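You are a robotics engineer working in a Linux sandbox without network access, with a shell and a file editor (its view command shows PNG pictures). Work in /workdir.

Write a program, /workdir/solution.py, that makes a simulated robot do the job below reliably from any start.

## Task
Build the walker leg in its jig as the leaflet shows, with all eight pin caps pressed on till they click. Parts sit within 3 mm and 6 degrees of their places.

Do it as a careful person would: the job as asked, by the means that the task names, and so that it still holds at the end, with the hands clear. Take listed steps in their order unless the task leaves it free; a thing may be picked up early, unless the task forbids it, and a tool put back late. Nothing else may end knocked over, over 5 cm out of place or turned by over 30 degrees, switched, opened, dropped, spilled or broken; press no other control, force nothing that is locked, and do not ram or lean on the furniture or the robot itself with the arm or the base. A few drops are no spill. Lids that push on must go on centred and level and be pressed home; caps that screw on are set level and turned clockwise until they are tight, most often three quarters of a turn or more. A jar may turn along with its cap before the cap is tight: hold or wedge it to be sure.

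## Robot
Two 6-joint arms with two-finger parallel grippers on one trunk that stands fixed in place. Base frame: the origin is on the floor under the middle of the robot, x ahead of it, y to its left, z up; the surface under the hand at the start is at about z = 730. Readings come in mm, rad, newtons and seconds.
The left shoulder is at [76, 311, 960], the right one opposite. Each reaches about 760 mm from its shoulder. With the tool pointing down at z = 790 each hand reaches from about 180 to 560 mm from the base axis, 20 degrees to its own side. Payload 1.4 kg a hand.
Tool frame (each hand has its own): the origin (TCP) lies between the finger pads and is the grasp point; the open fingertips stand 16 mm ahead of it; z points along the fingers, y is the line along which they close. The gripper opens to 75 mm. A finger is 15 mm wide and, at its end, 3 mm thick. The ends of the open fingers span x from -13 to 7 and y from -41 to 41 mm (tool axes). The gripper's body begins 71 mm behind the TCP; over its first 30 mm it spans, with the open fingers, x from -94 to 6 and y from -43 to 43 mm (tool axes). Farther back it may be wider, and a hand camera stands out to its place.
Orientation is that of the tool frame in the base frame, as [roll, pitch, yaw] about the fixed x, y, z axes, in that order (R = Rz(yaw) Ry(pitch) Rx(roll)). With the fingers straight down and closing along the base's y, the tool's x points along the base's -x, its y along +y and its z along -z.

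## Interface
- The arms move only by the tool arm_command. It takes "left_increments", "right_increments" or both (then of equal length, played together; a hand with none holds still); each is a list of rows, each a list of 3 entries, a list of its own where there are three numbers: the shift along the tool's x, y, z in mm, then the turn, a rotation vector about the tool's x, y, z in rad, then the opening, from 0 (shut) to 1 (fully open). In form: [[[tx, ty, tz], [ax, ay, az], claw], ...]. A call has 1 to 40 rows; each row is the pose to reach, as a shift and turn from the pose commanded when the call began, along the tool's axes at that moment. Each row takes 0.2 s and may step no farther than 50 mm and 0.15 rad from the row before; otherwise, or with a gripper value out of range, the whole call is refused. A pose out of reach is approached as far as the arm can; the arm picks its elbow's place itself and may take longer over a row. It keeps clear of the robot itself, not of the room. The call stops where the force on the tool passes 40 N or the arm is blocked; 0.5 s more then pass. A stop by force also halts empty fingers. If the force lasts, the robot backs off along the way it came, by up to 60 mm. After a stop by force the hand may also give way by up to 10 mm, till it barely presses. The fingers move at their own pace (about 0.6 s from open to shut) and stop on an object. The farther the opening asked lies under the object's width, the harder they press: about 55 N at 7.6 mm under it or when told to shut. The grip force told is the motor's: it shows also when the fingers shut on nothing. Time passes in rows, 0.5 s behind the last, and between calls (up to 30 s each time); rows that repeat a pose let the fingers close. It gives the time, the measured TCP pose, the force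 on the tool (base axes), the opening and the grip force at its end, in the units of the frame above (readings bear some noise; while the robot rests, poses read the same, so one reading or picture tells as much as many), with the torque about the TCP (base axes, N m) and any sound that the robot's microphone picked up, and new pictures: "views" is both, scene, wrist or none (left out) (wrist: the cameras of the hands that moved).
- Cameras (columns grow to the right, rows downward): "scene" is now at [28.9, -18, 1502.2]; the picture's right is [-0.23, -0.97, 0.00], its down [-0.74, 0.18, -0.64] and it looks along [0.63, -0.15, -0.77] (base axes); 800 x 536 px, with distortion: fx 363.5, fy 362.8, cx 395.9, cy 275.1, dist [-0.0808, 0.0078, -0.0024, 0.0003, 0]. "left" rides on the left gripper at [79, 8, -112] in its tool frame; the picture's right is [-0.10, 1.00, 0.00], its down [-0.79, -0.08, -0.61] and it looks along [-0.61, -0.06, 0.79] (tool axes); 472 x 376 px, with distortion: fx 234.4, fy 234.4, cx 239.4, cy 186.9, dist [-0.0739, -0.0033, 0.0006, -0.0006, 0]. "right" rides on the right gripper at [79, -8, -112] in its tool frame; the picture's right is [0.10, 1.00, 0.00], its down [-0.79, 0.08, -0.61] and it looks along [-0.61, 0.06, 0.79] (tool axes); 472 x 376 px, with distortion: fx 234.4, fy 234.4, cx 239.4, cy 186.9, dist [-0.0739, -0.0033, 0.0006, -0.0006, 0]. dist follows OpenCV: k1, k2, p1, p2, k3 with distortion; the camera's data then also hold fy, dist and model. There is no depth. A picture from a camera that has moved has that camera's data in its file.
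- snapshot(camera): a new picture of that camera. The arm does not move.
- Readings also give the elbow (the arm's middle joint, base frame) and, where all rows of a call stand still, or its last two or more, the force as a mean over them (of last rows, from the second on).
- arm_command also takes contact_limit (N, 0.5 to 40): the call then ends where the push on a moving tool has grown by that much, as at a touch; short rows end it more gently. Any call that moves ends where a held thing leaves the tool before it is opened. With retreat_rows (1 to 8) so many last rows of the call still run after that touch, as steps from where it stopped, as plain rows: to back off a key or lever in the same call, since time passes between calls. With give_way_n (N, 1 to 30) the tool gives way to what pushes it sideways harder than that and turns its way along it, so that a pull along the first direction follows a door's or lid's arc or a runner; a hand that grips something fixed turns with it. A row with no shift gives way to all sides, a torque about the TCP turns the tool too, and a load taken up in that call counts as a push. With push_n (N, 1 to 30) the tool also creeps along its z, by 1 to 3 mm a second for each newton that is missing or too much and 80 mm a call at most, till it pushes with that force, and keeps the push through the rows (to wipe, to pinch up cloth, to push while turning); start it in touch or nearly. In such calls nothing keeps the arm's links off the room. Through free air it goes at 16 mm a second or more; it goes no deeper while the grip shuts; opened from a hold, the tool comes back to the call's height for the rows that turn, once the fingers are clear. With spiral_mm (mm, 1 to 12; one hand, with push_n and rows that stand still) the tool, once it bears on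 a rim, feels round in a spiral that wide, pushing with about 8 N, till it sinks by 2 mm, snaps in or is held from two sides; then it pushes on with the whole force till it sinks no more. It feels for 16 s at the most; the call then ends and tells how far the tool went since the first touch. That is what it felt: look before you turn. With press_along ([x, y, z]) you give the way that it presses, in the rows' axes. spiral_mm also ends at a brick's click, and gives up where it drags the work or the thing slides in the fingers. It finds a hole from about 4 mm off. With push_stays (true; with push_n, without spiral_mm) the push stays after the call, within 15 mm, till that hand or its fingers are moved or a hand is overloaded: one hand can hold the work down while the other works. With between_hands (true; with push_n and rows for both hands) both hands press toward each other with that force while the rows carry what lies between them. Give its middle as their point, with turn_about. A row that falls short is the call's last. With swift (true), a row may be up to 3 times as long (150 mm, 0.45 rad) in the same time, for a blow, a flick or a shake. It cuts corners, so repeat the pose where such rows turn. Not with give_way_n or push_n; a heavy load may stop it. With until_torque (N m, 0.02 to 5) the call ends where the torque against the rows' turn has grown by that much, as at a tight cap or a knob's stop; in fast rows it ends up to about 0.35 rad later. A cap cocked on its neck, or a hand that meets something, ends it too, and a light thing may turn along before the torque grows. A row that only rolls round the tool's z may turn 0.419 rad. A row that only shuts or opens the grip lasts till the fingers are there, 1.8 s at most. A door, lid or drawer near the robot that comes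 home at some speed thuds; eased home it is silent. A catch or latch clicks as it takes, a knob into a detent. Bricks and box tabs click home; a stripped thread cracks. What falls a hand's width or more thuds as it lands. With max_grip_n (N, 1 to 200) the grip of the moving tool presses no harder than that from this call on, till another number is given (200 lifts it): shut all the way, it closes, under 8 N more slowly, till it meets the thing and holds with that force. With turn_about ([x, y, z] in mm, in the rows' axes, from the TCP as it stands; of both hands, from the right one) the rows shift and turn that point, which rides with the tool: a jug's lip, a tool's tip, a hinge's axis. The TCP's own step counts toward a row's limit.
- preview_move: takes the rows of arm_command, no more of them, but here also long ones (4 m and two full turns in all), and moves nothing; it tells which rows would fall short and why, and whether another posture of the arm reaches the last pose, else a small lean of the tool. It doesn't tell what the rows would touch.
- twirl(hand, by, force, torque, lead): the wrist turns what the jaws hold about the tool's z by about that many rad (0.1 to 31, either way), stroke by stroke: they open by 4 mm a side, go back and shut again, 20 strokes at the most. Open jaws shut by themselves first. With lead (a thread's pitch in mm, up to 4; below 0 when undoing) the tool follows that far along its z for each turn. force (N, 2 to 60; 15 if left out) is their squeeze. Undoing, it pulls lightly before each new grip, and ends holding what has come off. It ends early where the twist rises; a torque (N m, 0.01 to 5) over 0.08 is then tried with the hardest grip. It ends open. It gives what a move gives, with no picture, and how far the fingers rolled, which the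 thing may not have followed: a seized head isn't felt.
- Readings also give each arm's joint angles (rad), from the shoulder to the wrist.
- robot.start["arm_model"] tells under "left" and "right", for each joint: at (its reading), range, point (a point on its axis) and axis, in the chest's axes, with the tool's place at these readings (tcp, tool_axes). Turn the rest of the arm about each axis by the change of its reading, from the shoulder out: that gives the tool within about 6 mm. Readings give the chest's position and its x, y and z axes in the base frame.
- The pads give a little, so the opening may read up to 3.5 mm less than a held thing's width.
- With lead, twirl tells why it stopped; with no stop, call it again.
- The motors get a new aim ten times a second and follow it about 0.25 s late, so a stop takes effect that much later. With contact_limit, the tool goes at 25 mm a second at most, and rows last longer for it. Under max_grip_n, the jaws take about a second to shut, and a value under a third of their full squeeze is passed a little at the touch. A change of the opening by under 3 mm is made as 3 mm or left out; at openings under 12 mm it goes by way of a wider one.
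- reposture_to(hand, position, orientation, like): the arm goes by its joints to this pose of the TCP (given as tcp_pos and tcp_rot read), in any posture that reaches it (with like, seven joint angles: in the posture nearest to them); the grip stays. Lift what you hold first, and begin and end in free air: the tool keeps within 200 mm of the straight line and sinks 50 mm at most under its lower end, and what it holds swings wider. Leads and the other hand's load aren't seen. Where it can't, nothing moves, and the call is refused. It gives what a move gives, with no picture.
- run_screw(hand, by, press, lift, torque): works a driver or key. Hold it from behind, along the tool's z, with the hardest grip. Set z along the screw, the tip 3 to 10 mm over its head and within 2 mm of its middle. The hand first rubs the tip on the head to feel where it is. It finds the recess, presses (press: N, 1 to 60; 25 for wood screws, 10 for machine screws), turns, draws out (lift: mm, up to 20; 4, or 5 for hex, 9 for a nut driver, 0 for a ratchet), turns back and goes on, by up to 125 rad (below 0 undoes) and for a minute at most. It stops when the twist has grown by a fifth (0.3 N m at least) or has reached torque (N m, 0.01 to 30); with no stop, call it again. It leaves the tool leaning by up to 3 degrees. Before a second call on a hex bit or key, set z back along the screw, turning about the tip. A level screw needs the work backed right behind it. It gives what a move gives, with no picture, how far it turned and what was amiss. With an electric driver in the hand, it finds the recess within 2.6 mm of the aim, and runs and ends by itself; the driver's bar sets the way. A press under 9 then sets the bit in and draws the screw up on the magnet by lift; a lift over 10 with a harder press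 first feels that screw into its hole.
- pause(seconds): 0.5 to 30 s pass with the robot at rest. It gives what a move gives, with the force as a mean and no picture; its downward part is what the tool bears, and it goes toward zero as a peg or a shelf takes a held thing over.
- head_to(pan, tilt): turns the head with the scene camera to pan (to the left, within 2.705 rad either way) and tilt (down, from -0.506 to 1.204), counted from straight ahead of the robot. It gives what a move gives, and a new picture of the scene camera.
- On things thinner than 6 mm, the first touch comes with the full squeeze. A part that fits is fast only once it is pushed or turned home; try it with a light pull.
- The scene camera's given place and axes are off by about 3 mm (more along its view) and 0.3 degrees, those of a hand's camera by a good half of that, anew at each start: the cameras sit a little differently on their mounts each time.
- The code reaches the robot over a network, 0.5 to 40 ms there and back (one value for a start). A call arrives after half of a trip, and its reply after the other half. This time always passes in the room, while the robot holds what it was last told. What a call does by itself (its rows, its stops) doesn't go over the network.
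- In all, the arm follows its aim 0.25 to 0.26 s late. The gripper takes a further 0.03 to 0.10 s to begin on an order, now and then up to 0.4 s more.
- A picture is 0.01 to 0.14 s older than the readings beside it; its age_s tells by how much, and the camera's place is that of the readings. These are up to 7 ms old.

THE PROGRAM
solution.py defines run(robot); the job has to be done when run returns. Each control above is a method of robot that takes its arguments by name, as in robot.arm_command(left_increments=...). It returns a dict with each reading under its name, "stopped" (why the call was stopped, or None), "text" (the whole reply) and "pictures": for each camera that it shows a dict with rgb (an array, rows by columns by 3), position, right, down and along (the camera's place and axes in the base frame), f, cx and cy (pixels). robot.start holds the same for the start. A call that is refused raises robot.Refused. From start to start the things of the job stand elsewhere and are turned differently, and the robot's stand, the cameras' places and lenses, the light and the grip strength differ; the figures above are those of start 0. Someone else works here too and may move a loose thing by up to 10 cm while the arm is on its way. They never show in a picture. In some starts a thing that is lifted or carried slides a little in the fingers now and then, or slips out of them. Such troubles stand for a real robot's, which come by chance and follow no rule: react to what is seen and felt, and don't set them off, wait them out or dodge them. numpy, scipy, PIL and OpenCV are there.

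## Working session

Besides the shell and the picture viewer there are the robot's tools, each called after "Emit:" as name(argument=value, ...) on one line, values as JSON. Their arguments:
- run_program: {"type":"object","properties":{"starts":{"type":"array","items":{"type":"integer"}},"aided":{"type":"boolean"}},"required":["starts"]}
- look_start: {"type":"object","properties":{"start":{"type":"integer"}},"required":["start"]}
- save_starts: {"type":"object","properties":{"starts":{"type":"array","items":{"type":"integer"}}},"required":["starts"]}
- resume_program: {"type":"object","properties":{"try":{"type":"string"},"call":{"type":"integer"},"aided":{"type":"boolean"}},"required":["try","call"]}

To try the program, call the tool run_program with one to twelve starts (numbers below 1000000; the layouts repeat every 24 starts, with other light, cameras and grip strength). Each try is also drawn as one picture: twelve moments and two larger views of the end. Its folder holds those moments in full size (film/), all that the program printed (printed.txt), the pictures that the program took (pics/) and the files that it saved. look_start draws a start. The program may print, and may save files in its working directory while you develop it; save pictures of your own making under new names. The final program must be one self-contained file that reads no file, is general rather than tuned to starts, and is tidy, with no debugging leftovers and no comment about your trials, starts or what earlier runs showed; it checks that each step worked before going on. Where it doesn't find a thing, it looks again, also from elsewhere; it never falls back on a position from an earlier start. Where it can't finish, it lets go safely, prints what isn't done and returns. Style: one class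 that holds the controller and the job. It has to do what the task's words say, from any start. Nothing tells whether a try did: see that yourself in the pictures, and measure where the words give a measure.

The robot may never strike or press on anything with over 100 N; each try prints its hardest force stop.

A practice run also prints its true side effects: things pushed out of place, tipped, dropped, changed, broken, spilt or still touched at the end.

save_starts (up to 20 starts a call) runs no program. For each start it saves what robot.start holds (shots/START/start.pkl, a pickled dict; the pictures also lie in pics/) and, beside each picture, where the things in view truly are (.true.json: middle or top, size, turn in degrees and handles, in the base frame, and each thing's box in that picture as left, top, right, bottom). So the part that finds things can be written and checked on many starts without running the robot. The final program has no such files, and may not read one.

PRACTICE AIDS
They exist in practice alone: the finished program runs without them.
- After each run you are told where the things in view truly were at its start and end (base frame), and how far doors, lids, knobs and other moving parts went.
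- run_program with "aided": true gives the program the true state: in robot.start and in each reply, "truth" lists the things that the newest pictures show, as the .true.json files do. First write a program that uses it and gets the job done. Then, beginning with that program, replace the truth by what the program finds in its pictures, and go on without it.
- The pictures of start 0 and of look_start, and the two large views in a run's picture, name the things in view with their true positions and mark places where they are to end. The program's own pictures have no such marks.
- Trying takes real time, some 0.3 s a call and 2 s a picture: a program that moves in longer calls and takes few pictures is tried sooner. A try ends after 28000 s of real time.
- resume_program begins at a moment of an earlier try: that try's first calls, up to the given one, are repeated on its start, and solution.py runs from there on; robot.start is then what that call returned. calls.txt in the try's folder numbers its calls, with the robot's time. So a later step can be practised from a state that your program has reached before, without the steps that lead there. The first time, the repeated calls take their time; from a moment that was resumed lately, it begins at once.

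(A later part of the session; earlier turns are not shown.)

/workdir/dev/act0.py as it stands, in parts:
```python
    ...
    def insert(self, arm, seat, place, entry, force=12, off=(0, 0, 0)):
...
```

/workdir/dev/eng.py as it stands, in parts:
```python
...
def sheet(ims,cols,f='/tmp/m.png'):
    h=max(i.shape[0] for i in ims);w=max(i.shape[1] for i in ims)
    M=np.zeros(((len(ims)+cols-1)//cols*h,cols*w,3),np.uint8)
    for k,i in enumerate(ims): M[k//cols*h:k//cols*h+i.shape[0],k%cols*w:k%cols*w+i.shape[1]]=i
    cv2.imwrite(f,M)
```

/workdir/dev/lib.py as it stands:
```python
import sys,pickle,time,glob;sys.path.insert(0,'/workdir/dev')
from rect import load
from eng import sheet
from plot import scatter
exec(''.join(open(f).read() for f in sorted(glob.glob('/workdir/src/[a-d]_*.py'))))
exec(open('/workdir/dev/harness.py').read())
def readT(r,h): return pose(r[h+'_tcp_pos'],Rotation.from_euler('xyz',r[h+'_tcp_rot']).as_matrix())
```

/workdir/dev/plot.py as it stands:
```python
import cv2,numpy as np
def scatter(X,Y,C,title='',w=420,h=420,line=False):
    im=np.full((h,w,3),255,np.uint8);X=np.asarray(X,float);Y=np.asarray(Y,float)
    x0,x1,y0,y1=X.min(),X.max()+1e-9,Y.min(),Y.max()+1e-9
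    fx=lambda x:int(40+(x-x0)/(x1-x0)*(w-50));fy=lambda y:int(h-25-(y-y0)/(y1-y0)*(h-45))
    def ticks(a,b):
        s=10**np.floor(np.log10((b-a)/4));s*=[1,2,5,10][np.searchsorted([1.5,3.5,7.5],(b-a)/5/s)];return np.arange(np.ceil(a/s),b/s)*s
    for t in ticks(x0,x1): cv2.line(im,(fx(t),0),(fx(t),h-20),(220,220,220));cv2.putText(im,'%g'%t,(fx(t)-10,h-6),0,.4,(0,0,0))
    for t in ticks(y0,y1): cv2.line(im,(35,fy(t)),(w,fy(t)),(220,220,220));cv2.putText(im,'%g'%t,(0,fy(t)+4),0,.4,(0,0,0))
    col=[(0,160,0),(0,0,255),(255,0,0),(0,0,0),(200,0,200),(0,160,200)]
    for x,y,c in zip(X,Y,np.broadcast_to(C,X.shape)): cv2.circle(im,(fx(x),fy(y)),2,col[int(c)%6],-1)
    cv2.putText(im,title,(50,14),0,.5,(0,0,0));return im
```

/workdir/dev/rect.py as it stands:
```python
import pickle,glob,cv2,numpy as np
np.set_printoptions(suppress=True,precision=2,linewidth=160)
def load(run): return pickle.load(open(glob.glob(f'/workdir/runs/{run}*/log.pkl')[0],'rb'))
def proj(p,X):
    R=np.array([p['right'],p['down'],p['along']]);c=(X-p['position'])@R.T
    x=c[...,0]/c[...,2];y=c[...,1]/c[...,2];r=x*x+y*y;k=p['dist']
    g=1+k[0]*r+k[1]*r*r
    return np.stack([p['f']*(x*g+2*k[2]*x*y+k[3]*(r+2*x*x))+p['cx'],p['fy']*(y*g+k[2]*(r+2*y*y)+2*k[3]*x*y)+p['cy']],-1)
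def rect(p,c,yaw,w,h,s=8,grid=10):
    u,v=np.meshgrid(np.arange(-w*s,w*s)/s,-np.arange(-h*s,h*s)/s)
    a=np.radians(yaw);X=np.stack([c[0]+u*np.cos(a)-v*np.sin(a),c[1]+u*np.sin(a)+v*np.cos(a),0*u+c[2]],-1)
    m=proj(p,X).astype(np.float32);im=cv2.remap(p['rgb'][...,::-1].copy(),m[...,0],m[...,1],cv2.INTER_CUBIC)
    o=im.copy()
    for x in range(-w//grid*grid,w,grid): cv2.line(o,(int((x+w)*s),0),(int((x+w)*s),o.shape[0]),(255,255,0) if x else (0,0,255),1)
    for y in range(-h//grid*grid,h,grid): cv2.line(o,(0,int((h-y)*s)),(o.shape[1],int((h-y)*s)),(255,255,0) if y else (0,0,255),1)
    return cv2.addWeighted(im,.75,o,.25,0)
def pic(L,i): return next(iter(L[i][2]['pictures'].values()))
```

Emit:
run_program(starts=[5], aided=true)

```text
start 5: the program ran to its end; ended at 261 s after 143 calls; force stops 1, the hardest at 40 N; side effects: lg hip is still touched; lg thigh1 is still touched; picture: runs/012_start5/film.png
truly, at the start (base frame, mm): leg jig middle [392.0, -92.0, 751.0], turned -90.0 degrees; hip block middle [440.0, 119.0, 758.0], turned -95.0 degrees; knee block middle [553.0, 128.0, 758.0], turned 30.0 degrees; foot block middle [554.0, 10.0, 758.0], turned -122.0 degrees; foot sole middle [430.0, -372.0, 750.0], turned -149.0 degrees; thigh link middle [334.0, 241.0, 746.0], turned 174.0 degrees; thigh link middle [426.0, 277.0, 743.0], turned -72.0 degrees; shin link middle [272.0, 141.0, 746.0], turned -75.0 degrees; shin link middle [554.0, -339.0, 746.0], turned -70.0 degrees; pin cap middle [307.0, -230.0, 748.0], turned 67.0 degrees; pin cap middle [501.0, -148.0, 748.0], turned -22.0 degrees; pin cap middle [345.0, -399.0, 748.0], turned 25.0 degrees; pin cap middle [270.0, -386.0, 748.0], turned -164.0 degrees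; pin cap middle [301.0, -201.0, 748.0], turned -7.0 degrees; pin cap middle [529.0, -415.0, 748.0], turned -111.0 degrees; pin cap middle [319.0, -338.0, 748.0], turned 178.0 degrees
truly, at the end (base frame, mm): leg jig middle [360.0, -103.0, 751.0], turned -77.0 degrees; hip block middle [326.0, -6.0, 771.0], turned -78.0 degrees; knee block middle [374.0, -96.0, 771.0], turned 102.0 degrees; foot block middle [375.0, -210.0, 774.0], turned -78.0 degrees; foot sole middle [430.0, -372.0, 750.0], turned -149.0 degrees; thigh link middle [329.0, -59.0, 773.0], turned -102.0 degrees; thigh link middle [564.0, -110.0, 912.0], turned -125.0 degrees; shin link middle [272.0, 141.0, 746.0], turned -75.0 degrees; shin link middle [554.0, -339.0, 746.0], turned -70.0 degrees; pin cap middle [307.0, -230.0, 748.0], turned 67.0 degrees; pin cap middle [501.0, -148.0, 748.0], turned -22.0 degrees; pin cap middle [345.0, -399.0, 748.0], turned 25.0 degrees; pin cap middle [270.0, -386.0, 748.0], turned -164.0 degrees; pin cap middle [301.0, -201.0, 748.0], turned -7.0 degrees; pin cap middle [529.0, -415.0, 748.0], turned -111.0 degrees; pin cap middle [319.0, -338.0, 748.0], turned 178.0 degrees
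 commanded pose is now the measured one 226.1 [('left_mean force', [-1.34, 1.18, 6.54]), ('left hand out of reach, approached as far as the arm can', 'row 5 (row 5: joint 6 at its end (1 is at the shoulder); short by 0.0 mm and 0.0 rad)'), ('right_mean force', [0.07, 0.06, -0.51]), ("left joints allow a turn about the tool's z of", [4.189, 0.0]), ('the left tool went since the first touch', [0.3, -1.3, -5.2]), ('stops so far', '1, the hardest at 40 N'), ('stopped in row 5 (left hand)', 'it sank and bears again, or is held from two sides; the commanded pose is now the measured one')]
  held 0.55 n 83 [0.1 0.1 0.4|0.08 -0.46 0.26] 12.9
  off [-19.0 2.3 11.0|-0.45 -0.52 -38.09]
  open [-19.0 2.3 11.0|-0.45 -0.52 -38.09] [-0.1 -0.5 -0.3]
  RESULT 0.20 [-19.5 1.3 11.6|-0.04 -0.44 -39.33]
131 thigh left True 1.6380667520195393 lean 7.500000000000012
  pre thigh 0.41 [2.1 0.5 0.4|-0.07 0.01 0.84]
   settle 1 [-0.8 0.5 -0.3|-0.13 0.26 -0.06]
  at 0.36 [0.4 -0.0 0.4|-0.01 -0.02 -0.13] F [ 4.5 -1.   2.6]
  closed 13.2 53.7 [-0.5 -0.5  3.3]
  held 0.43 n 77 [-0.5 -0.2 -0.5|-0.03 0.14 -0.32] 13.2
Traceback (most recent call last):
  File "solution.py", line 986, in run
    b.insert(plan.arm, seat, place, {'sole': 16, 'thigh': 16, 'shin': 16, 'cap': 8}.get(seat.name, 5), 25 if seat.name == 'cap' else 10)
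    ~~~~~~~~^^^^^^^^^^^^^^^^^^^^^^^^^^^^^^^^^^^^^^^^^^^^^^^^^^^^^^^^^^^^^^^^^^^^^^^^^^^^^^^^^^^^^^^^^^^^^^^^^^^^^^^^^^^^^^^^^^^^^^^^^^^^
  File "solution.py", line 919, in insert
    self.travel(arm, shifted(place, (entry + 22) * Z) @ inv(arm.held.grip), self.relief())
    ~~~~~~~~~~~^^^^^^^^^^^^^^^^^^^^^^^^^^^^^^^^^^^^^^^^^^^^^^^^^^^^^^^^^^^^^^^^^^^^^^^^^^^
  File "solution.py", line 866, in travel
    return self.follow(arm, [*q, end])
           ~~~~~~~~~~~^^^^^^^^^^^^^^^^
  File "solution.py", line 688, in follow
    reply = self.send(arm, aims[i:i + 22], **options)
  File "solution.py", line 678, in send
    return self.note(self.robot.arm_command(**{arm.name + '_increments': rows}, views='none', **options))
                     ~~~~~~~~~~~~~~~~~~~~~~^^^^^^^^^^^^^^^^^^^^^^^^^^^^^^^^^^^^^^^^^^^^^^^^^^^^^^^^^^^^^
  File "solution.py", line 953, in f
    r = getattr(s.r, name)(**k); s.log.append((name, k, r)); return r
Refused: row 1 steps farther than a row can; nothing moved
```

```bash
cd /workdir; tail -n +20 runs/012_start5/printed.txt | cut -c1-420
```

```text
  pre hip 0.76 [-1.0 2.5 0.6|-0.28 0.01 0.21]
   settle 4 [-0.7 -0.1 1.0|0.08 0.20 -0.14]
  at 0.74 [0.2 -1.1 0.6|0.04 0.00 -0.15] F [ 4.5 -1.6 -1.6]
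  closed 52.9 54.1 [ 1.5 -0.1 -0.2]
  held 0.71 n 158 [0.8 -0.4 0.1|0.02 0.01 -0.03] 52.9
   settle 1 [-2.7 0.6 -1.1|0.10 0.27 -0.09]
  jig True 0.47 n 218 [0.5 -0.2 0.1|-0.00 -0.09 -0.01]
  held 0.70 n 158 [0.1 0.2 -0.4|0.07 0.07 0.14] 52.9
  off [-2.1 0.5 16.4|0.17 0.25 -0.23]
   settle 3 [0.2 -0.0 0.9|0.02 -0.05 0.17]
  jig True 0.42 n 204 [0.5 -0.2 -0.2|0.00 -0.06 0.01]
  held 0.76 n 158 [0.1 0.1 -0.2|0.04 0.13 -0.07] 52.9
  off [0.8 -0.1 9.8|0.15 -0.06 0.25]
  pressed [1.0 -0.7 -0.9|0.82 0.15 0.44] [-6.3  6.6  9.7] None 96.7 [('left_mean force', [-1.04, 1.47, 9.44]), ('right_mean force', [0.1, 0.17, -0.15]), ("left joints allow a turn about the tool's z of", [1.222, -2.793]), ('the left tool went since the first touch', [0.2, -0.2, 0.1])]
  held 0.65 n 158 [-0.1 -0.1 0.2|0.04 -0.51 0.08] 52.9
  off [0.7 -0.7 -0.6|0.30 0.17 0.34]
  open [0.7 -0.7 -0.6|0.30 0.17 0.34] [-0.8  0.4  0.6]
  RESULT 0.80 [0.1 0.3 0.8|-0.52 0.04 0.42]
55 knee left True 1.348440137897195 lean 14.999999999999996
  pre knee 0.69 [-0.0 0.2 1.6|-0.14 -0.05 0.10]
   settle 2 [-0.9 0.8 -0.5|0.02 0.16 0.20]
  at 0.66 [0.9 1.4 1.0|0.18 0.03 0.01] F [ 5.6 -2.2 -0.3]
  closed 51.0 54.0 [-0.9  0.2  1.1]
  held 0.60 n 162 [-0.1 -0.2 0.3|-0.04 0.16 -0.03] 51.0
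   settle 1 [-0.8 1.0 -2.7|0.20 0.13 0.17]
  jig True 0.65 n 616 [-0.3 -0.3 0.6|-0.01 -0.10 -0.03]
  held 0.69 n 163 [0.3 -0.1 -0.6|-0.09 -0.12 -0.22] 51.0
  off [-1.6 0.7 15.4|0.21 -0.09 0.38]
   settle 4 [-0.6 1.0 -0.5|0.26 0.31 0.06]
  jig True 0.66 n 589 [-0.3 -0.1 -0.2|0.05 0.02 0.03]
  held 0.70 n 163 [0.1 0.0 -0.3|-0.08 -0.03 0.07] 51.0
  off [-1.2 1.1 8.6|0.40 0.30 0.05]
  pressed [1.7 1.1 -1.2|-1.55 -2.70 -0.29] [-5.8  6.   8.9] None 137.5 [('left_mean force', [-1.19, 1.07, 8.99]), ('right_mean force', [0.29, -0.05, 0.08]), ("left joints allow a turn about the tool's z of", [2.967, -1.222]), ('the left tool went since the first touch', [0.1, 0.2, -0.2])]
  held 0.55 n 162 [0.3 -0.1 -0.2|-0.05 2.88 0.10] 51.0
  off [1.4 1.0 -1.1|-1.46 0.17 -0.43]
  open [1.4 1.0 -1.1|-1.46 0.17 -0.43] [ 2.8 -3.  -0.6]
  RESULT 0.79 [-0.1 -0.3 0.6|-0.40 0.27 -0.61]
78 foot right True 3.7250791193574564 lean 29.99999999999998
  pre foot 0.82 [1.7 2.0 0.8|0.22 -0.13 0.44]
   settle 1 [0.5 1.6 -1.0|0.08 -0.15 0.16]
  at 0.70 [-0.6 0.2 -0.2|-0.06 0.14 0.07] F [-3.9 -3.6  0.5]
  closed 52.6 54.6 [-1.7 -1.4  0.2]
  held 0.75 n 178 [-0.7 0.2 -0.9|0.02 0.13 -0.02] 52.6
   settle 1 [0.3 -0.1 -2.7|-0.07 -0.00 0.02]
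  jig True 0.64 n 460 [0.0 -0.1 -0.1|0.14 0.05 0.01]
  held 0.77 n 178 [0.1 0.0 -0.4|-0.03 -0.02 0.02] 52.6
  off [0.2 -0.5 14.5|0.10 0.09 0.03]
   settle 4 [-4.2 0.9 -2.7|0.05 0.70 0.00]
  jig True 0.63 n 434 [0.0 -0.5 -0.2|0.05 0.04 -0.04]
  held 0.76 n 178 [0.1 0.0 -0.0|-0.11 0.04 -0.01] 52.6
  off [-4.5 0.3 5.9|0.06 0.83 0.02]
  pressed [-4.3 0.8 5.4|1.75 -0.38 -1.34] [-1.9  0.   9.8] None 185.4 [('left_mean force', [0.42, 0.09, -0.05]), ('right_mean force', [-0.32, -0.37, 10.26]), ("right joints allow a turn about the tool's z of", [3.491, -0.698]), ('the right tool went since the first touch', [0.4, -0.2, 0.8]), ('stops so far', '1, the hardest at 40 N')]
  held 0.74 n 178 [-0.0 -0.1 -0.1|0.00 0.50 0.01] 52.6
  off [-3.6 0.4 5.6|1.35 -0.33 -1.49]
  open [-3.6 0.4 5.6|1.35 -0.33 -1.49] [ 0.2 -0.6  3.1]
  RESULT 0.13 [-3.4 -0.2 4.1|0.17 -1.75 -0.57]
103 sole right False 38.77074766142786 lean 7.500000000000012
103 thigh left True 2.0351398999756642 lean 0.0
  pre thigh 0.73 [-0.2 0.3 1.0|0.03 -0.15 0.39]
   settle 2 [1.2 -1.1 1.0|-0.04 -0.20 0.29]
  at 0.65 [0.4 -0.3 1.1|-0.04 -0.14 -0.07] F [ 2.2 -0.5 -0.7]
  closed 12.9 54.3 [-1.7  0.7  0. ]
  held 0.72 n 82 [-0.1 -0.1 -0.3|0.01 -0.34 -0.42] 12.9
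   settle 4 [-27.4 0.7 12.9|-0.15 -0.12 -38.51]
  jig True 0.52 n 429 [0.7 0.9 0.0|0.09 -0.08 -0.05]
  held 0.75 n 82 [0.1 -0.0 -0.4|0.01 -0.04 -0.16] 12.9
  off [-24.0 1.4 41.3|-0.00 -0.17 -38.40]
   settle 4 [-22.8 3.0 22.4|-0.41 -0.15 -37.77]
  jig True 0.54 n 418 [0.2 0.7 -0.3|0.05 -0.02 0.02]
  held 0.74 n 82 [0.0 -0.1 -0.2|-0.03 0.23 0.08] 12.9
  off [-20.0 3.5 42.3|-0.60 -0.13 -37.84]
  pressed [-18.9 2.2 11.5|-0.89 -0.44 -37.88] [ 0.8 -0.7 -0.2] stopped in row 5 (left hand): it sank and bears again, or is held from two sides; the commanded pose is now the measured one 226.1 [('left_mean force', [-1.34, 1.18, 6.54]), ('left hand out of reach, approached as far as the arm can', 'row 5 (row 5: joint 6 at its end (1 is at the shoulder); short by 0.0 mm and 0.0 rad)'), ('right_mean force', [0.07, 0.06
  held 0.55 n 83 [0.1 0.1 0.4|0.08 -0.46 0.26] 12.9
  off [-19.0 2.3 11.0|-0.45 -0.52 -38.09]
  open [-19.0 2.3 11.0|-0.45 -0.52 -38.09] [-0.1 -0.5 -0.3]
  RESULT 0.20 [-19.5 1.3 11.6|-0.04 -0.44 -39.33]
131 thigh left True 1.6380667520195393 lean 7.500000000000012
  pre thigh 0.41 [2.1 0.5 0.4|-0.07 0.01 0.84]
   settle 1 [-0.8 0.5 -0.3|-0.13 0.26 -0.06]
  at 0.36 [0.4 -0.0 0.4|-0.01 -0.02 -0.13] F [ 4.5 -1.   2.6]
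  closed 13.2 53.7 [-0.5 -0.5  3.3]
  held 0.43 n 77 [-0.5 -0.2 -0.5|-0.03 0.14 -0.32] 13.2
Traceback (most recent call last):
  File "solution.py", line 986, in run
    b.insert(plan.arm, seat, place, {'sole': 16, 'thigh': 16, 'shin': 16, 'cap': 8}.get(seat.name, 5), 25 if seat.name == 'cap' else 10)
    ~~~~~~~~^^^^^^^^^^^^^^^^^^^^^^^^^^^^^^^^^^^^^^^^^^^^^^^^^^^^^^^^^^^^^^^^^^^^^^^^^^^^^^^^^^^^^^^^^^^^^^^^^^^^^^^^^^^^^^^^^^^^^^^^^^^^
  File "solution.py", line 919, in insert
    self.travel(arm, shifted(place, (entry + 22) * Z) @ inv(arm.held.grip), self.relief())
    ~~~~~~~~~~~^^^^^^^^^^^^^^^^^^^^^^^^^^^^^^^^^^^^^^^^^^^^^^^^^^^^^^^^^^^^^^^^^^^^^^^^^^^
  File "solution.py", line 866, in travel
    return self.follow(arm, [*q, end])
           ~~~~~~~~~~~^^^^^^^^^^^^^^^^
  File "solution.py", line 688, in follow
    reply = self.send(arm, aims[i:i + 22], **options)
  File "solution.py", line 678, in send
    return self.note(self.robot.arm_command(**{arm.name + '_increments': rows}, views='none', **options))
                     ~~~~~~~~~~~~~~~~~~~~~~^^^^^^^^^^^^^^^^^^^^^^^^^^^^^^^^^^^^^^^^^^^^^^^^^^^^^^^^^^^^^
  File "solution.py", line 953, in f
    r = getattr(s.r, name)(**k); s.log.append((name, k, r)); return r
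Refused: row 1 steps farther than a row can; nothing moved
```

```bash
cd /workdir; cat > dev/calls.py <<'E'
exec(open('/workdir/dev/lib.py').read())
A=load(sys.argv[1]);lo,hi=int(sys.argv[2]),int(sys.argv[3])
for i,e in enumerate(A):
    if not lo<=i<=hi: continue
    n,k,r=e[:3]
    hs=[h for h in('left','right') if h+'_increments' in k]
    if not hs or n!='arm_command': print(i,n,{a:b for a,b in k.items() if 'incr' not in a});continue
    h=hs[0];w=k[h+'_increments']
    print(i,r['t'],h[0],len(w),'d',np.round(w[-1][0],1),'c%.2f'%w[-1][2],{a:b for a,b in k.items() if a not in(h+'_increments','views','press_along')} or '',r[h+'_tcp_pos'],'q',np.delete(r[h+'_joint angles'],2),'F',r[h+'_contact_force'],r[h+'_gripper_width'],r['stopped'] or '',[(a,b) for a,b in r.items() if a not in A[0][2] and not any(s in a for s in('truth','mean force','allow a turn','stops so','stopped in'))] or '')
E
python3 dev/calls.py 012 86 125 | cut -c1-330
```

```text
86 158.4 r 2 d [-21.6   0.7 -37.8] c0.00  [541.7, 14.6, 790.9] q [ 0.54  1.2   0.71  0.81  1.35 -0.38] F [-2.5, -2.0, -1.6] 52.6  
87 snapshot {'camera': 'right'}
88 163.4 r 22 d [ 230.5    7.4 -119.8] c0.00  [393.1, -193.0, 797.8] q [ 0.19  0.5   1.96  0.63  1.08 -1.28] F [5.6, 0.7, -2.2] 52.6  
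89 164.3 r 2 d [ 6.6 11.8 -2.4] c0.00  [379.3, -198.9, 797.4] q [ 0.18  0.46  2.03  0.62  1.07 -1.32] F [0.9, 0.4, -1.2] 52.6  
90 165.1 r 1 d [ 8.3  1.2 11.6] c0.00  [379.4, -200.7, 788.0] q [ 0.17  0.48  2.04  0.58  1.07 -1.33] F [-4.8, 1.0, 1.5] 52.6  
91 snapshot {'camera': 'right'}
92 165.9 r 1 d [2.5 0.4 8.5] c0.00  [379.1, -200.0, 779.3] q [ 0.18  0.51  2.05  0.55  1.07 -1.32] F [0.5, -0.5, 2.5] 52.6  
93 166.6 r 1 d [-6.5 -4.9 -6.4] c0.00  [379.0, -197.1, 781.9] q [ 0.18  0.5   2.05  0.55  1.07 -1.32] F [0.4, -0.5, -3.0] 52.6  
94 167.3 r 1 d [ 2.9 -0.2 -1.6] c0.00  [380.6, -199.6, 783.2] q [ 0.18  0.49  2.05  0.56  1.07 -1.33] F [-2.2, 0.3, -0.7] 52.6  
95 168.0 r 1 d [4.8 8.6 6.9] c0.00  [374.9, -199.3, 779.9] q [ 0.18  0.5   2.06  0.56  1.07 -1.32] F [1.4, -0.4, 1.0] 52.6  
96 snapshot {'camera': 'right'}
97 185.4 r 5 d [0. 0. 0.] c0.00 {'push_n': 10, 'spiral_mm': 3} [374.8, -199.0, 778.6] q [ 0.17  0.48  2.1   0.5   1.04 -1.3 ] F [-1.9, 0.0, 9.8] 52.6  [('the right tool went since the first touch', [0.4, -0.2, 0.8])]
98 snapshot {'camera': 'right'}
99 186.8 r 3 d [0. 0. 0.] c0.83  [372.1, -199.0, 773.2] q [ 0.17  0.5   2.1   0.5   1.05 -1.3 ] F [0.2, -0.6, 3.1] 62.5  
100 187.7 r 2 d [-21.3   2.7 -41.6] c0.83  [364.7, -202.5, 808.0] q [ 0.17  0.41  2.06  0.66  1.05 -1.33] F [3.2, 0.1, -2.6] 62.5  
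101 189.0 r 3 d [0. 0. 0.] c1.00  [366.1, -202.4, 809.0] q [ 0.17  0.4   2.06  0.65  1.06 -1.33] F [1.0, -0.1, -0.6] 74.5  
102 snapshot {'camera': 'right'}
103 194.0 r 16 d [ 164.8  117.6 -273. ] c1.00  [251.9, -472.7, 976.0] q [-0.62  0.14  1.71  1.36  1.61 -0.58] F [0.5, 0.7, 0.1] 74.5  
104 197.9 l 17 d [ -70.4 -238.1  175.3] c1.00  [331.3, 241.4, 812.0] q [0.18 0.4  2.06 0.69 1.55 0.12] F [0.1, -0.3, 0.0] 75.0  
105 snapshot {'camera': 'left'}
106 199.0 l 3 d [ 4.4 -0.4 50. ] c0.45  [326.3, 240.3, 762.1] q [0.19 0.53 2.12 0.52 1.56 0.13] F [-2.6, 0.6, 2.8] 33.4  
107 199.7 l 1 d [-5.7  0.3 -1.3] c0.45  [329.6, 240.3, 761.8] q [0.19 0.53 2.11 0.52 1.56 0.14] F [2.2, -0.5, -0.7] 33.4  
108 snapshot {'camera': 'left'}
109 201.7 l 6 d [0. 0. 0.] c0.00  [329.3, 240.5, 761.8] q [0.19 0.53 2.11 0.52 1.55 0.13] F [-1.7, 0.7, 0.0] 12.9  
110 202.6 l 2 d [ -1.   -0.4 -41.5] c0.00  [331.3, 240.4, 799.3] q [0.18 0.43 2.07 0.65 1.56 0.14] F [3.1, -1.1, -2.4] 12.9  
111 snapshot {'camera': 'left'}
112 207.5 l 22 d [ -41.7 -143.8  -12.1] c0.00  [367.8, 96.1, 816.7] q [0.46 0.55 1.79 0.8  1.55 1.38] F [0.4, -0.2, 0.7] 12.9  
113 212.4 l 22 d [111.  -67.9 -13.4] c0.00  [353.8, -33.3, 832.7] q [0.75 0.69 1.49 0.96 1.55 2.03] F [-2.4, 2.5, 0.1] 12.9  
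114 213.4 l 7 d [ -4.2 -27.3  -0.6] c0.00  [352.7, -39.3, 833.9] q [0.76 0.7  1.47 0.97 1.55 2.05] F [-1.5, 1.7, 0.5] 12.9  [('left hand out of reach, approached as far as the arm can', 'row 2 (row 2: joint 6 at its end (1 is at the shoulder); short by 3.0 mm and 0.087 rad)')]
115 214.1 l 12 d [ -9.7 -25.2  15.8] c0.00  [353.8, -38.5, 833.3] q [0.76 0.7  1.47 0.97 1.55 2.05] F [-1.7, 1.9, 1.0] 12.9  [('left hand out of reach, approached as far as the arm can', 'row 1 (row 1: joint 6 at its end (1 is at the shoulder); short by 2.0 mm and 0.052 rad)')]
116 214.8 l 12 d [ -6.9 -26.4  10. ] c0.00  [354.5, -38.6, 833.7] q [0.76 0.7  1.47 0.97 1.55 2.05] F [5.3, -5.9, -0.1] 12.9  [('left hand out of reach, approached as far as the arm can', 'row 1 (row 1: joint 6 at its end (1 is at the shoulder); short by 2.0 mm and 0.052 rad)')]
117 215.5 l 12 d [ -6.6 -25.7  10.4] c0.00  [354.3, -38.6, 833.2] q [0.76 0.7  1.47 0.97 1.55 2.05] F [0.6, -0.1, 0.4] 12.9  [('left hand out of reach, approached as far as the arm can', 'row 1 (row 1: joint 6 at its end (1 is at the shoulder); short by 2.0 mm and 0.052 rad)')]
118 216.2 l 12 d [ -6.5 -25.9   9.8] c0.00  [354.3, -37.7, 832.9] q [0.76 0.7  1.47 0.98 1.55 2.05] F [-2.1, 0.8, -1.2] 12.9  [('left hand out of reach, approached as far as the arm can', 'row 1 (row 1: joint 6 at its end (1 is at the shoulder); short by 3.0 mm and 0.052 rad)')]
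119 snapshot {'camera': 'left'}
120 217.0 l 12 d [ -4.3 -25.7  17.9] c0.00  [355.3, -37.5, 833.2] q [0.76 0.7  1.46 0.98 1.55 2.05] F [-1.7, 1.0, 0.1] 12.9  [('left hand out of reach, approached as far as the arm can', 'row 1 (row 1: joint 6 at its end (1 is at the shoulder); short by 3.0 mm and 0.052 rad)')]
121 217.7 l 12 d [ -4.1 -24.9  18.3] c0.00  [356.8, -36.6, 833.5] q [0.75 0.7  1.46 0.98 1.55 2.05] F [-2.4, 1.8, 0.4] 12.9  [('left hand out of reach, approached as far as the arm can', 'row 1 (row 1: joint 6 at its end (1 is at the shoulder); short by 2.0 mm and 0.052 rad)')]
122 218.4 l 12 d [ -3.  -23.8  18.7] c0.00  [358.0, -36.1, 833.8] q [0.75 0.7  1.46 0.98 1.54 2.05] F [-1.1, 0.7, 0.5] 12.9  [('left hand out of reach, approached as far as the arm can', 'row 1 (row 1: joint 6 at its end (1 is at the shoulder); short by 2.0 mm and 0.052 rad)')]
123 219.2 l 12 d [ -1.8 -22.7  18.8] c0.00  [357.7, -36.5, 833.9] q [0.75 0.7  1.46 0.98 1.54 2.05] F [4.3, -3.3, 0.2] 12.9  [('left hand out of reach, approached as far as the arm can', 'row 1 (row 1: joint 6 at its end (1 is at the shoulder); short by 3.0 mm and 0.052 rad)')]
124 snapshot {'camera': 'left'}
125 226.1 l 5 d [0. 0. 0.] c0.00 {'push_n': 10, 'spiral_mm': 3} [358.2, -38.2, 803.0] q [0.75 0.75 1.51 0.87 1.54 2.05] F [0.8, -0.7, -0.2] 12.9 stopped in row 5 (left hand): it sank and bears again, or is held from two sides; the commanded pose is now the measured one [('left hand out of reach, approached as far as the arm can'
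```

View /workdir/runs/012_start5/film.png

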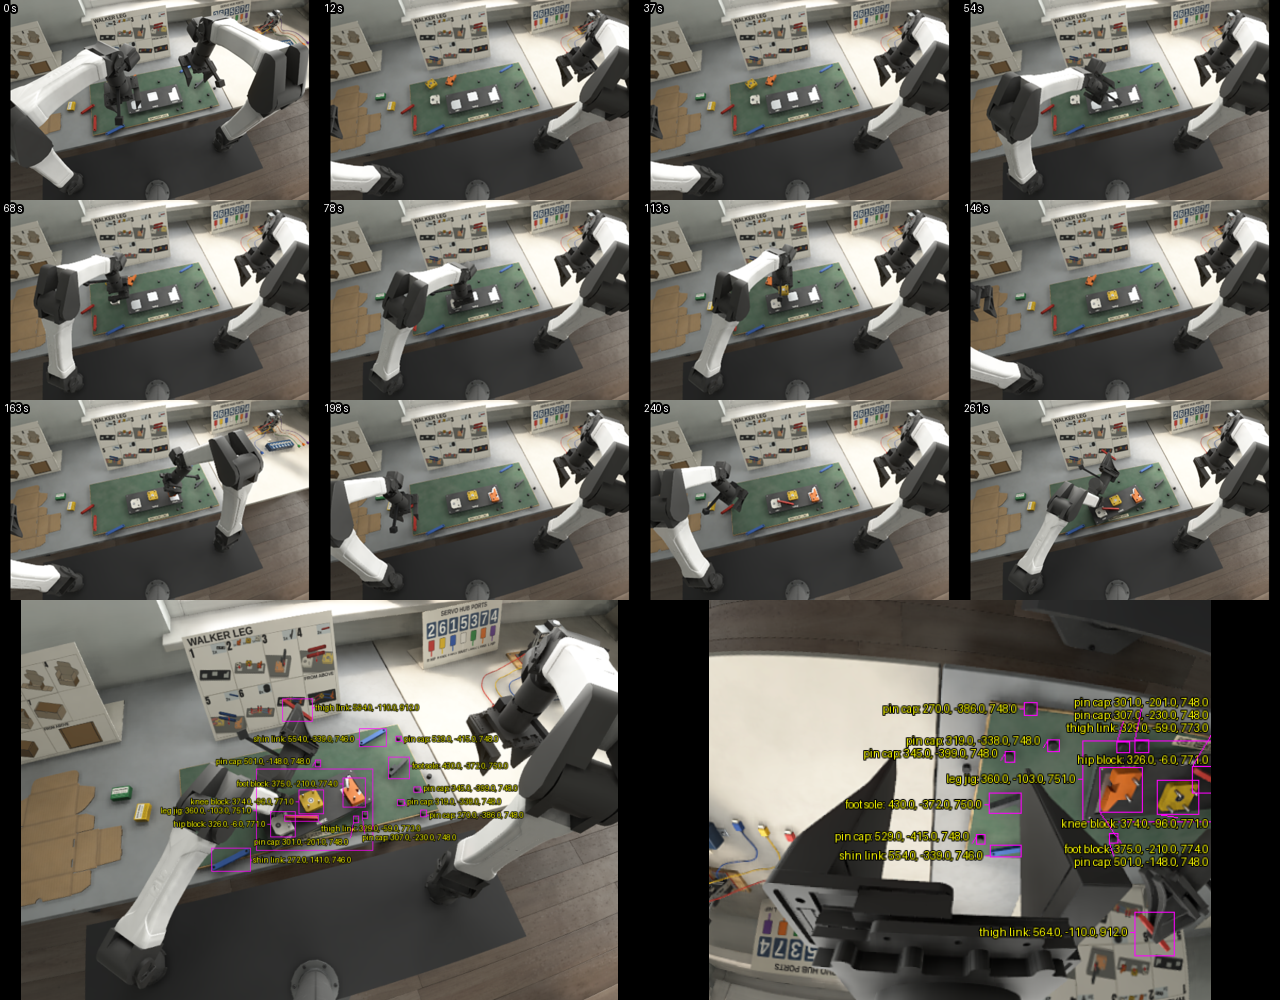

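```bash
cd /workdir; python3 dev/calls.py 012 44 50 | cut -c1-300;python3 dev/calls.py 012 68 85 | cut -c1-300; python3 - <<'E'
import cv2,glob,sys
sys.path.insert(0,'dev')
from eng import sheet
f=sorted(glob.glob('runs/012_start5/o*.jpg'),key=lambda s:int(s.split('/o')[1][:-4]));print([x.split('/')[-1] for x in f])
sheet([cv2.resize(cv2.imread(x),None,fx=.45,fy=.45,interpolation=cv2.INTER_AREA) for x in f[:6]+f[8:10]+f[14:18]],3)
E
```

```text
44 snapshot {'camera': 'left'}
45 77.4 l 1 d [3.2 2.5 8.4] c0.00  [378.8, 15.5, 788.6] q [ 0.79  0.9   1.29  0.96  1.55 -0.74] F [0.0, -0.2, 2.7] 52.9  
46 78.1 l 1 d [-1.2  1.1 -3.3] c0.00  [379.8, 15.8, 789.8] q [ 0.79  0.91  1.28  0.97  1.56 -0.74] F [-7.3, 6.0, 1.1] 52.9  
47 78.8 l 1 d [-3.6 -2.3 -0.5] c0.00  [379.3, 12.7, 791.0] q [ 0.8   0.91  1.27  0.97  1.56 -0.73] F [-3.2, 3.8, -0.6] 52.9  
48 snapshot {'camera': 'left'}
49 96.7 l 5 d [0. 0. 0.] c0.00 {'push_n': 10, 'spiral_mm': 3} [379.5, 11.7, 780.3] q [ 0.8   0.94  1.25  0.97  1.56 -0.73] F [-6.3, 6.6, 9.7] 52.9  [('the left tool went since the first touch', [0.2, -0.2, 0.1])]
50 snapshot {'camera': 'left'}
68 116.9 l 1 d [ 2.4 -0.6 -7.5] c0.00  [404.8, -87.1, 787.0] q [0.84 1.11 0.89 0.97 1.75 0.86] F [3.7, -3.4, -0.8] 51.0  
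69 117.6 l 1 d [-1.9 -1.3 -3.1] c0.00  [404.2, -86.7, 791.1] q [0.84 1.11 0.86 1.   1.75 0.86] F [-0.6, 1.5, -1.0] 51.0  
70 118.3 l 1 d [1.5 0.9 3.2] c0.00  [404.5, -86.4, 789.8] q [0.84 1.11 0.87 0.99 1.75 0.86] F [-2.3, 4.1, -0.1] 51.0  
71 snapshot {'camera': 'left'}
72 137.5 l 5 d [0. 0. 0.] c0.00 {'push_n': 10, 'spiral_mm': 3} [405.8, -86.3, 779.8] q [0.84 1.04 1.04 0.82 1.76 0.85] F [-5.8, 6.0, 8.9] 51.0  [('the left tool went since the first touch', [0.1, 0.2, -0.2])]
73 snapshot {'camera': 'left'}
74 138.3 l 3 d [0. 0. 0.] c0.80  [405.4, -88.0, 781.5] q [0.84 1.04 1.04 0.83 1.77 0.85] F [2.8, -3.0, -0.6] 60.0 stopped in row 1 (left hand): the force on the tool passed its limit at 40 N (the readings are from after the stop); the commanded pose is now the measured one 
75 139.2 l 2 d [-19.7  -3.  -52.5] c0.80  [407.5, -87.6, 829.0] q [0.84 0.98 0.98 0.94 1.77 0.85] F [4.8, -5.2, -1.8] 60.0  
76 140.6 l 3 d [0. 0. 0.] c1.00  [407.9, -88.7, 832.4] q [0.84 0.98 0.96 0.95 1.77 0.85] F [-1.4, 0.9, 0.3] 75.0  
77 snapshot {'camera': 'left'}
78 145.7 l 22 d [   7.6  522.4 -180. ] c1.00  [329.1, 441.6, 967.7] q [-0.42  0.25  1.59  1.28  1.59 -0.38] F [-3.8, -2.4, -2.3] 75.0  
79 147.2 l 5 d [ 74.7  40.9 -11.2] c1.00  [254.0, 481.9, 979.3] q [-0.66  0.13  1.7   1.34  1.56 -0.62] F [0.6, -0.8, 0.5] 75.0  
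80 152.2 r 22 d [-302.8  369.4  121.9] c1.00  [561.3, -114.8, 851.0] q [ 0.33  0.99  0.88  0.94  1.4  -0.41] F [-9.0, -3.7, -2.0] 75.0  
81 154.3 r 8 d [-55.8 100.9  66.5] c1.00  [545.5, 9.5, 811.9] q [ 0.54  1.17  0.7   0.85  1.36 -0.38] F [-1.8, -1.3, 0.2] 75.0  
82 snapshot {'camera': 'right'}
83 155.6 r 4 d [21.8  3.3 48.6] c0.99  [544.4, 16.9, 760.9] q [ 0.55  1.24  0.77  0.71  1.35 -0.38] F [-3.9, -3.6, 0.5] 75.0  
84 snapshot {'camera': 'right'}
85 157.5 r 6 d [0. 0. 0.] c0.00  [544.7, 16.4, 760.3] q [ 0.55  1.24  0.76  0.71  1.35 -0.38] F [-1.7, -1.4, 0.2] 52.6  
['o38.jpg', 'o41.jpg', 'o44.jpg', 'o48.jpg', 'o50.jpg', 'o54.jpg', 'o59.jpg', 'o62.jpg', 'o66.jpg', 'o71.jpg', 'o73.jpg', 'o77.jpg', 'o84.jpg', 'o87.jpg', 'o91.jpg', 'o96.jpg', 'o98.jpg', 'o102.jpg', 'o108.jpg', 'o111.jpg', 'o119.jpg', 'o124.jpg', 'o126.jpg', 'o130.jpg', 'o136.jpg', 'o139.jpg']
```

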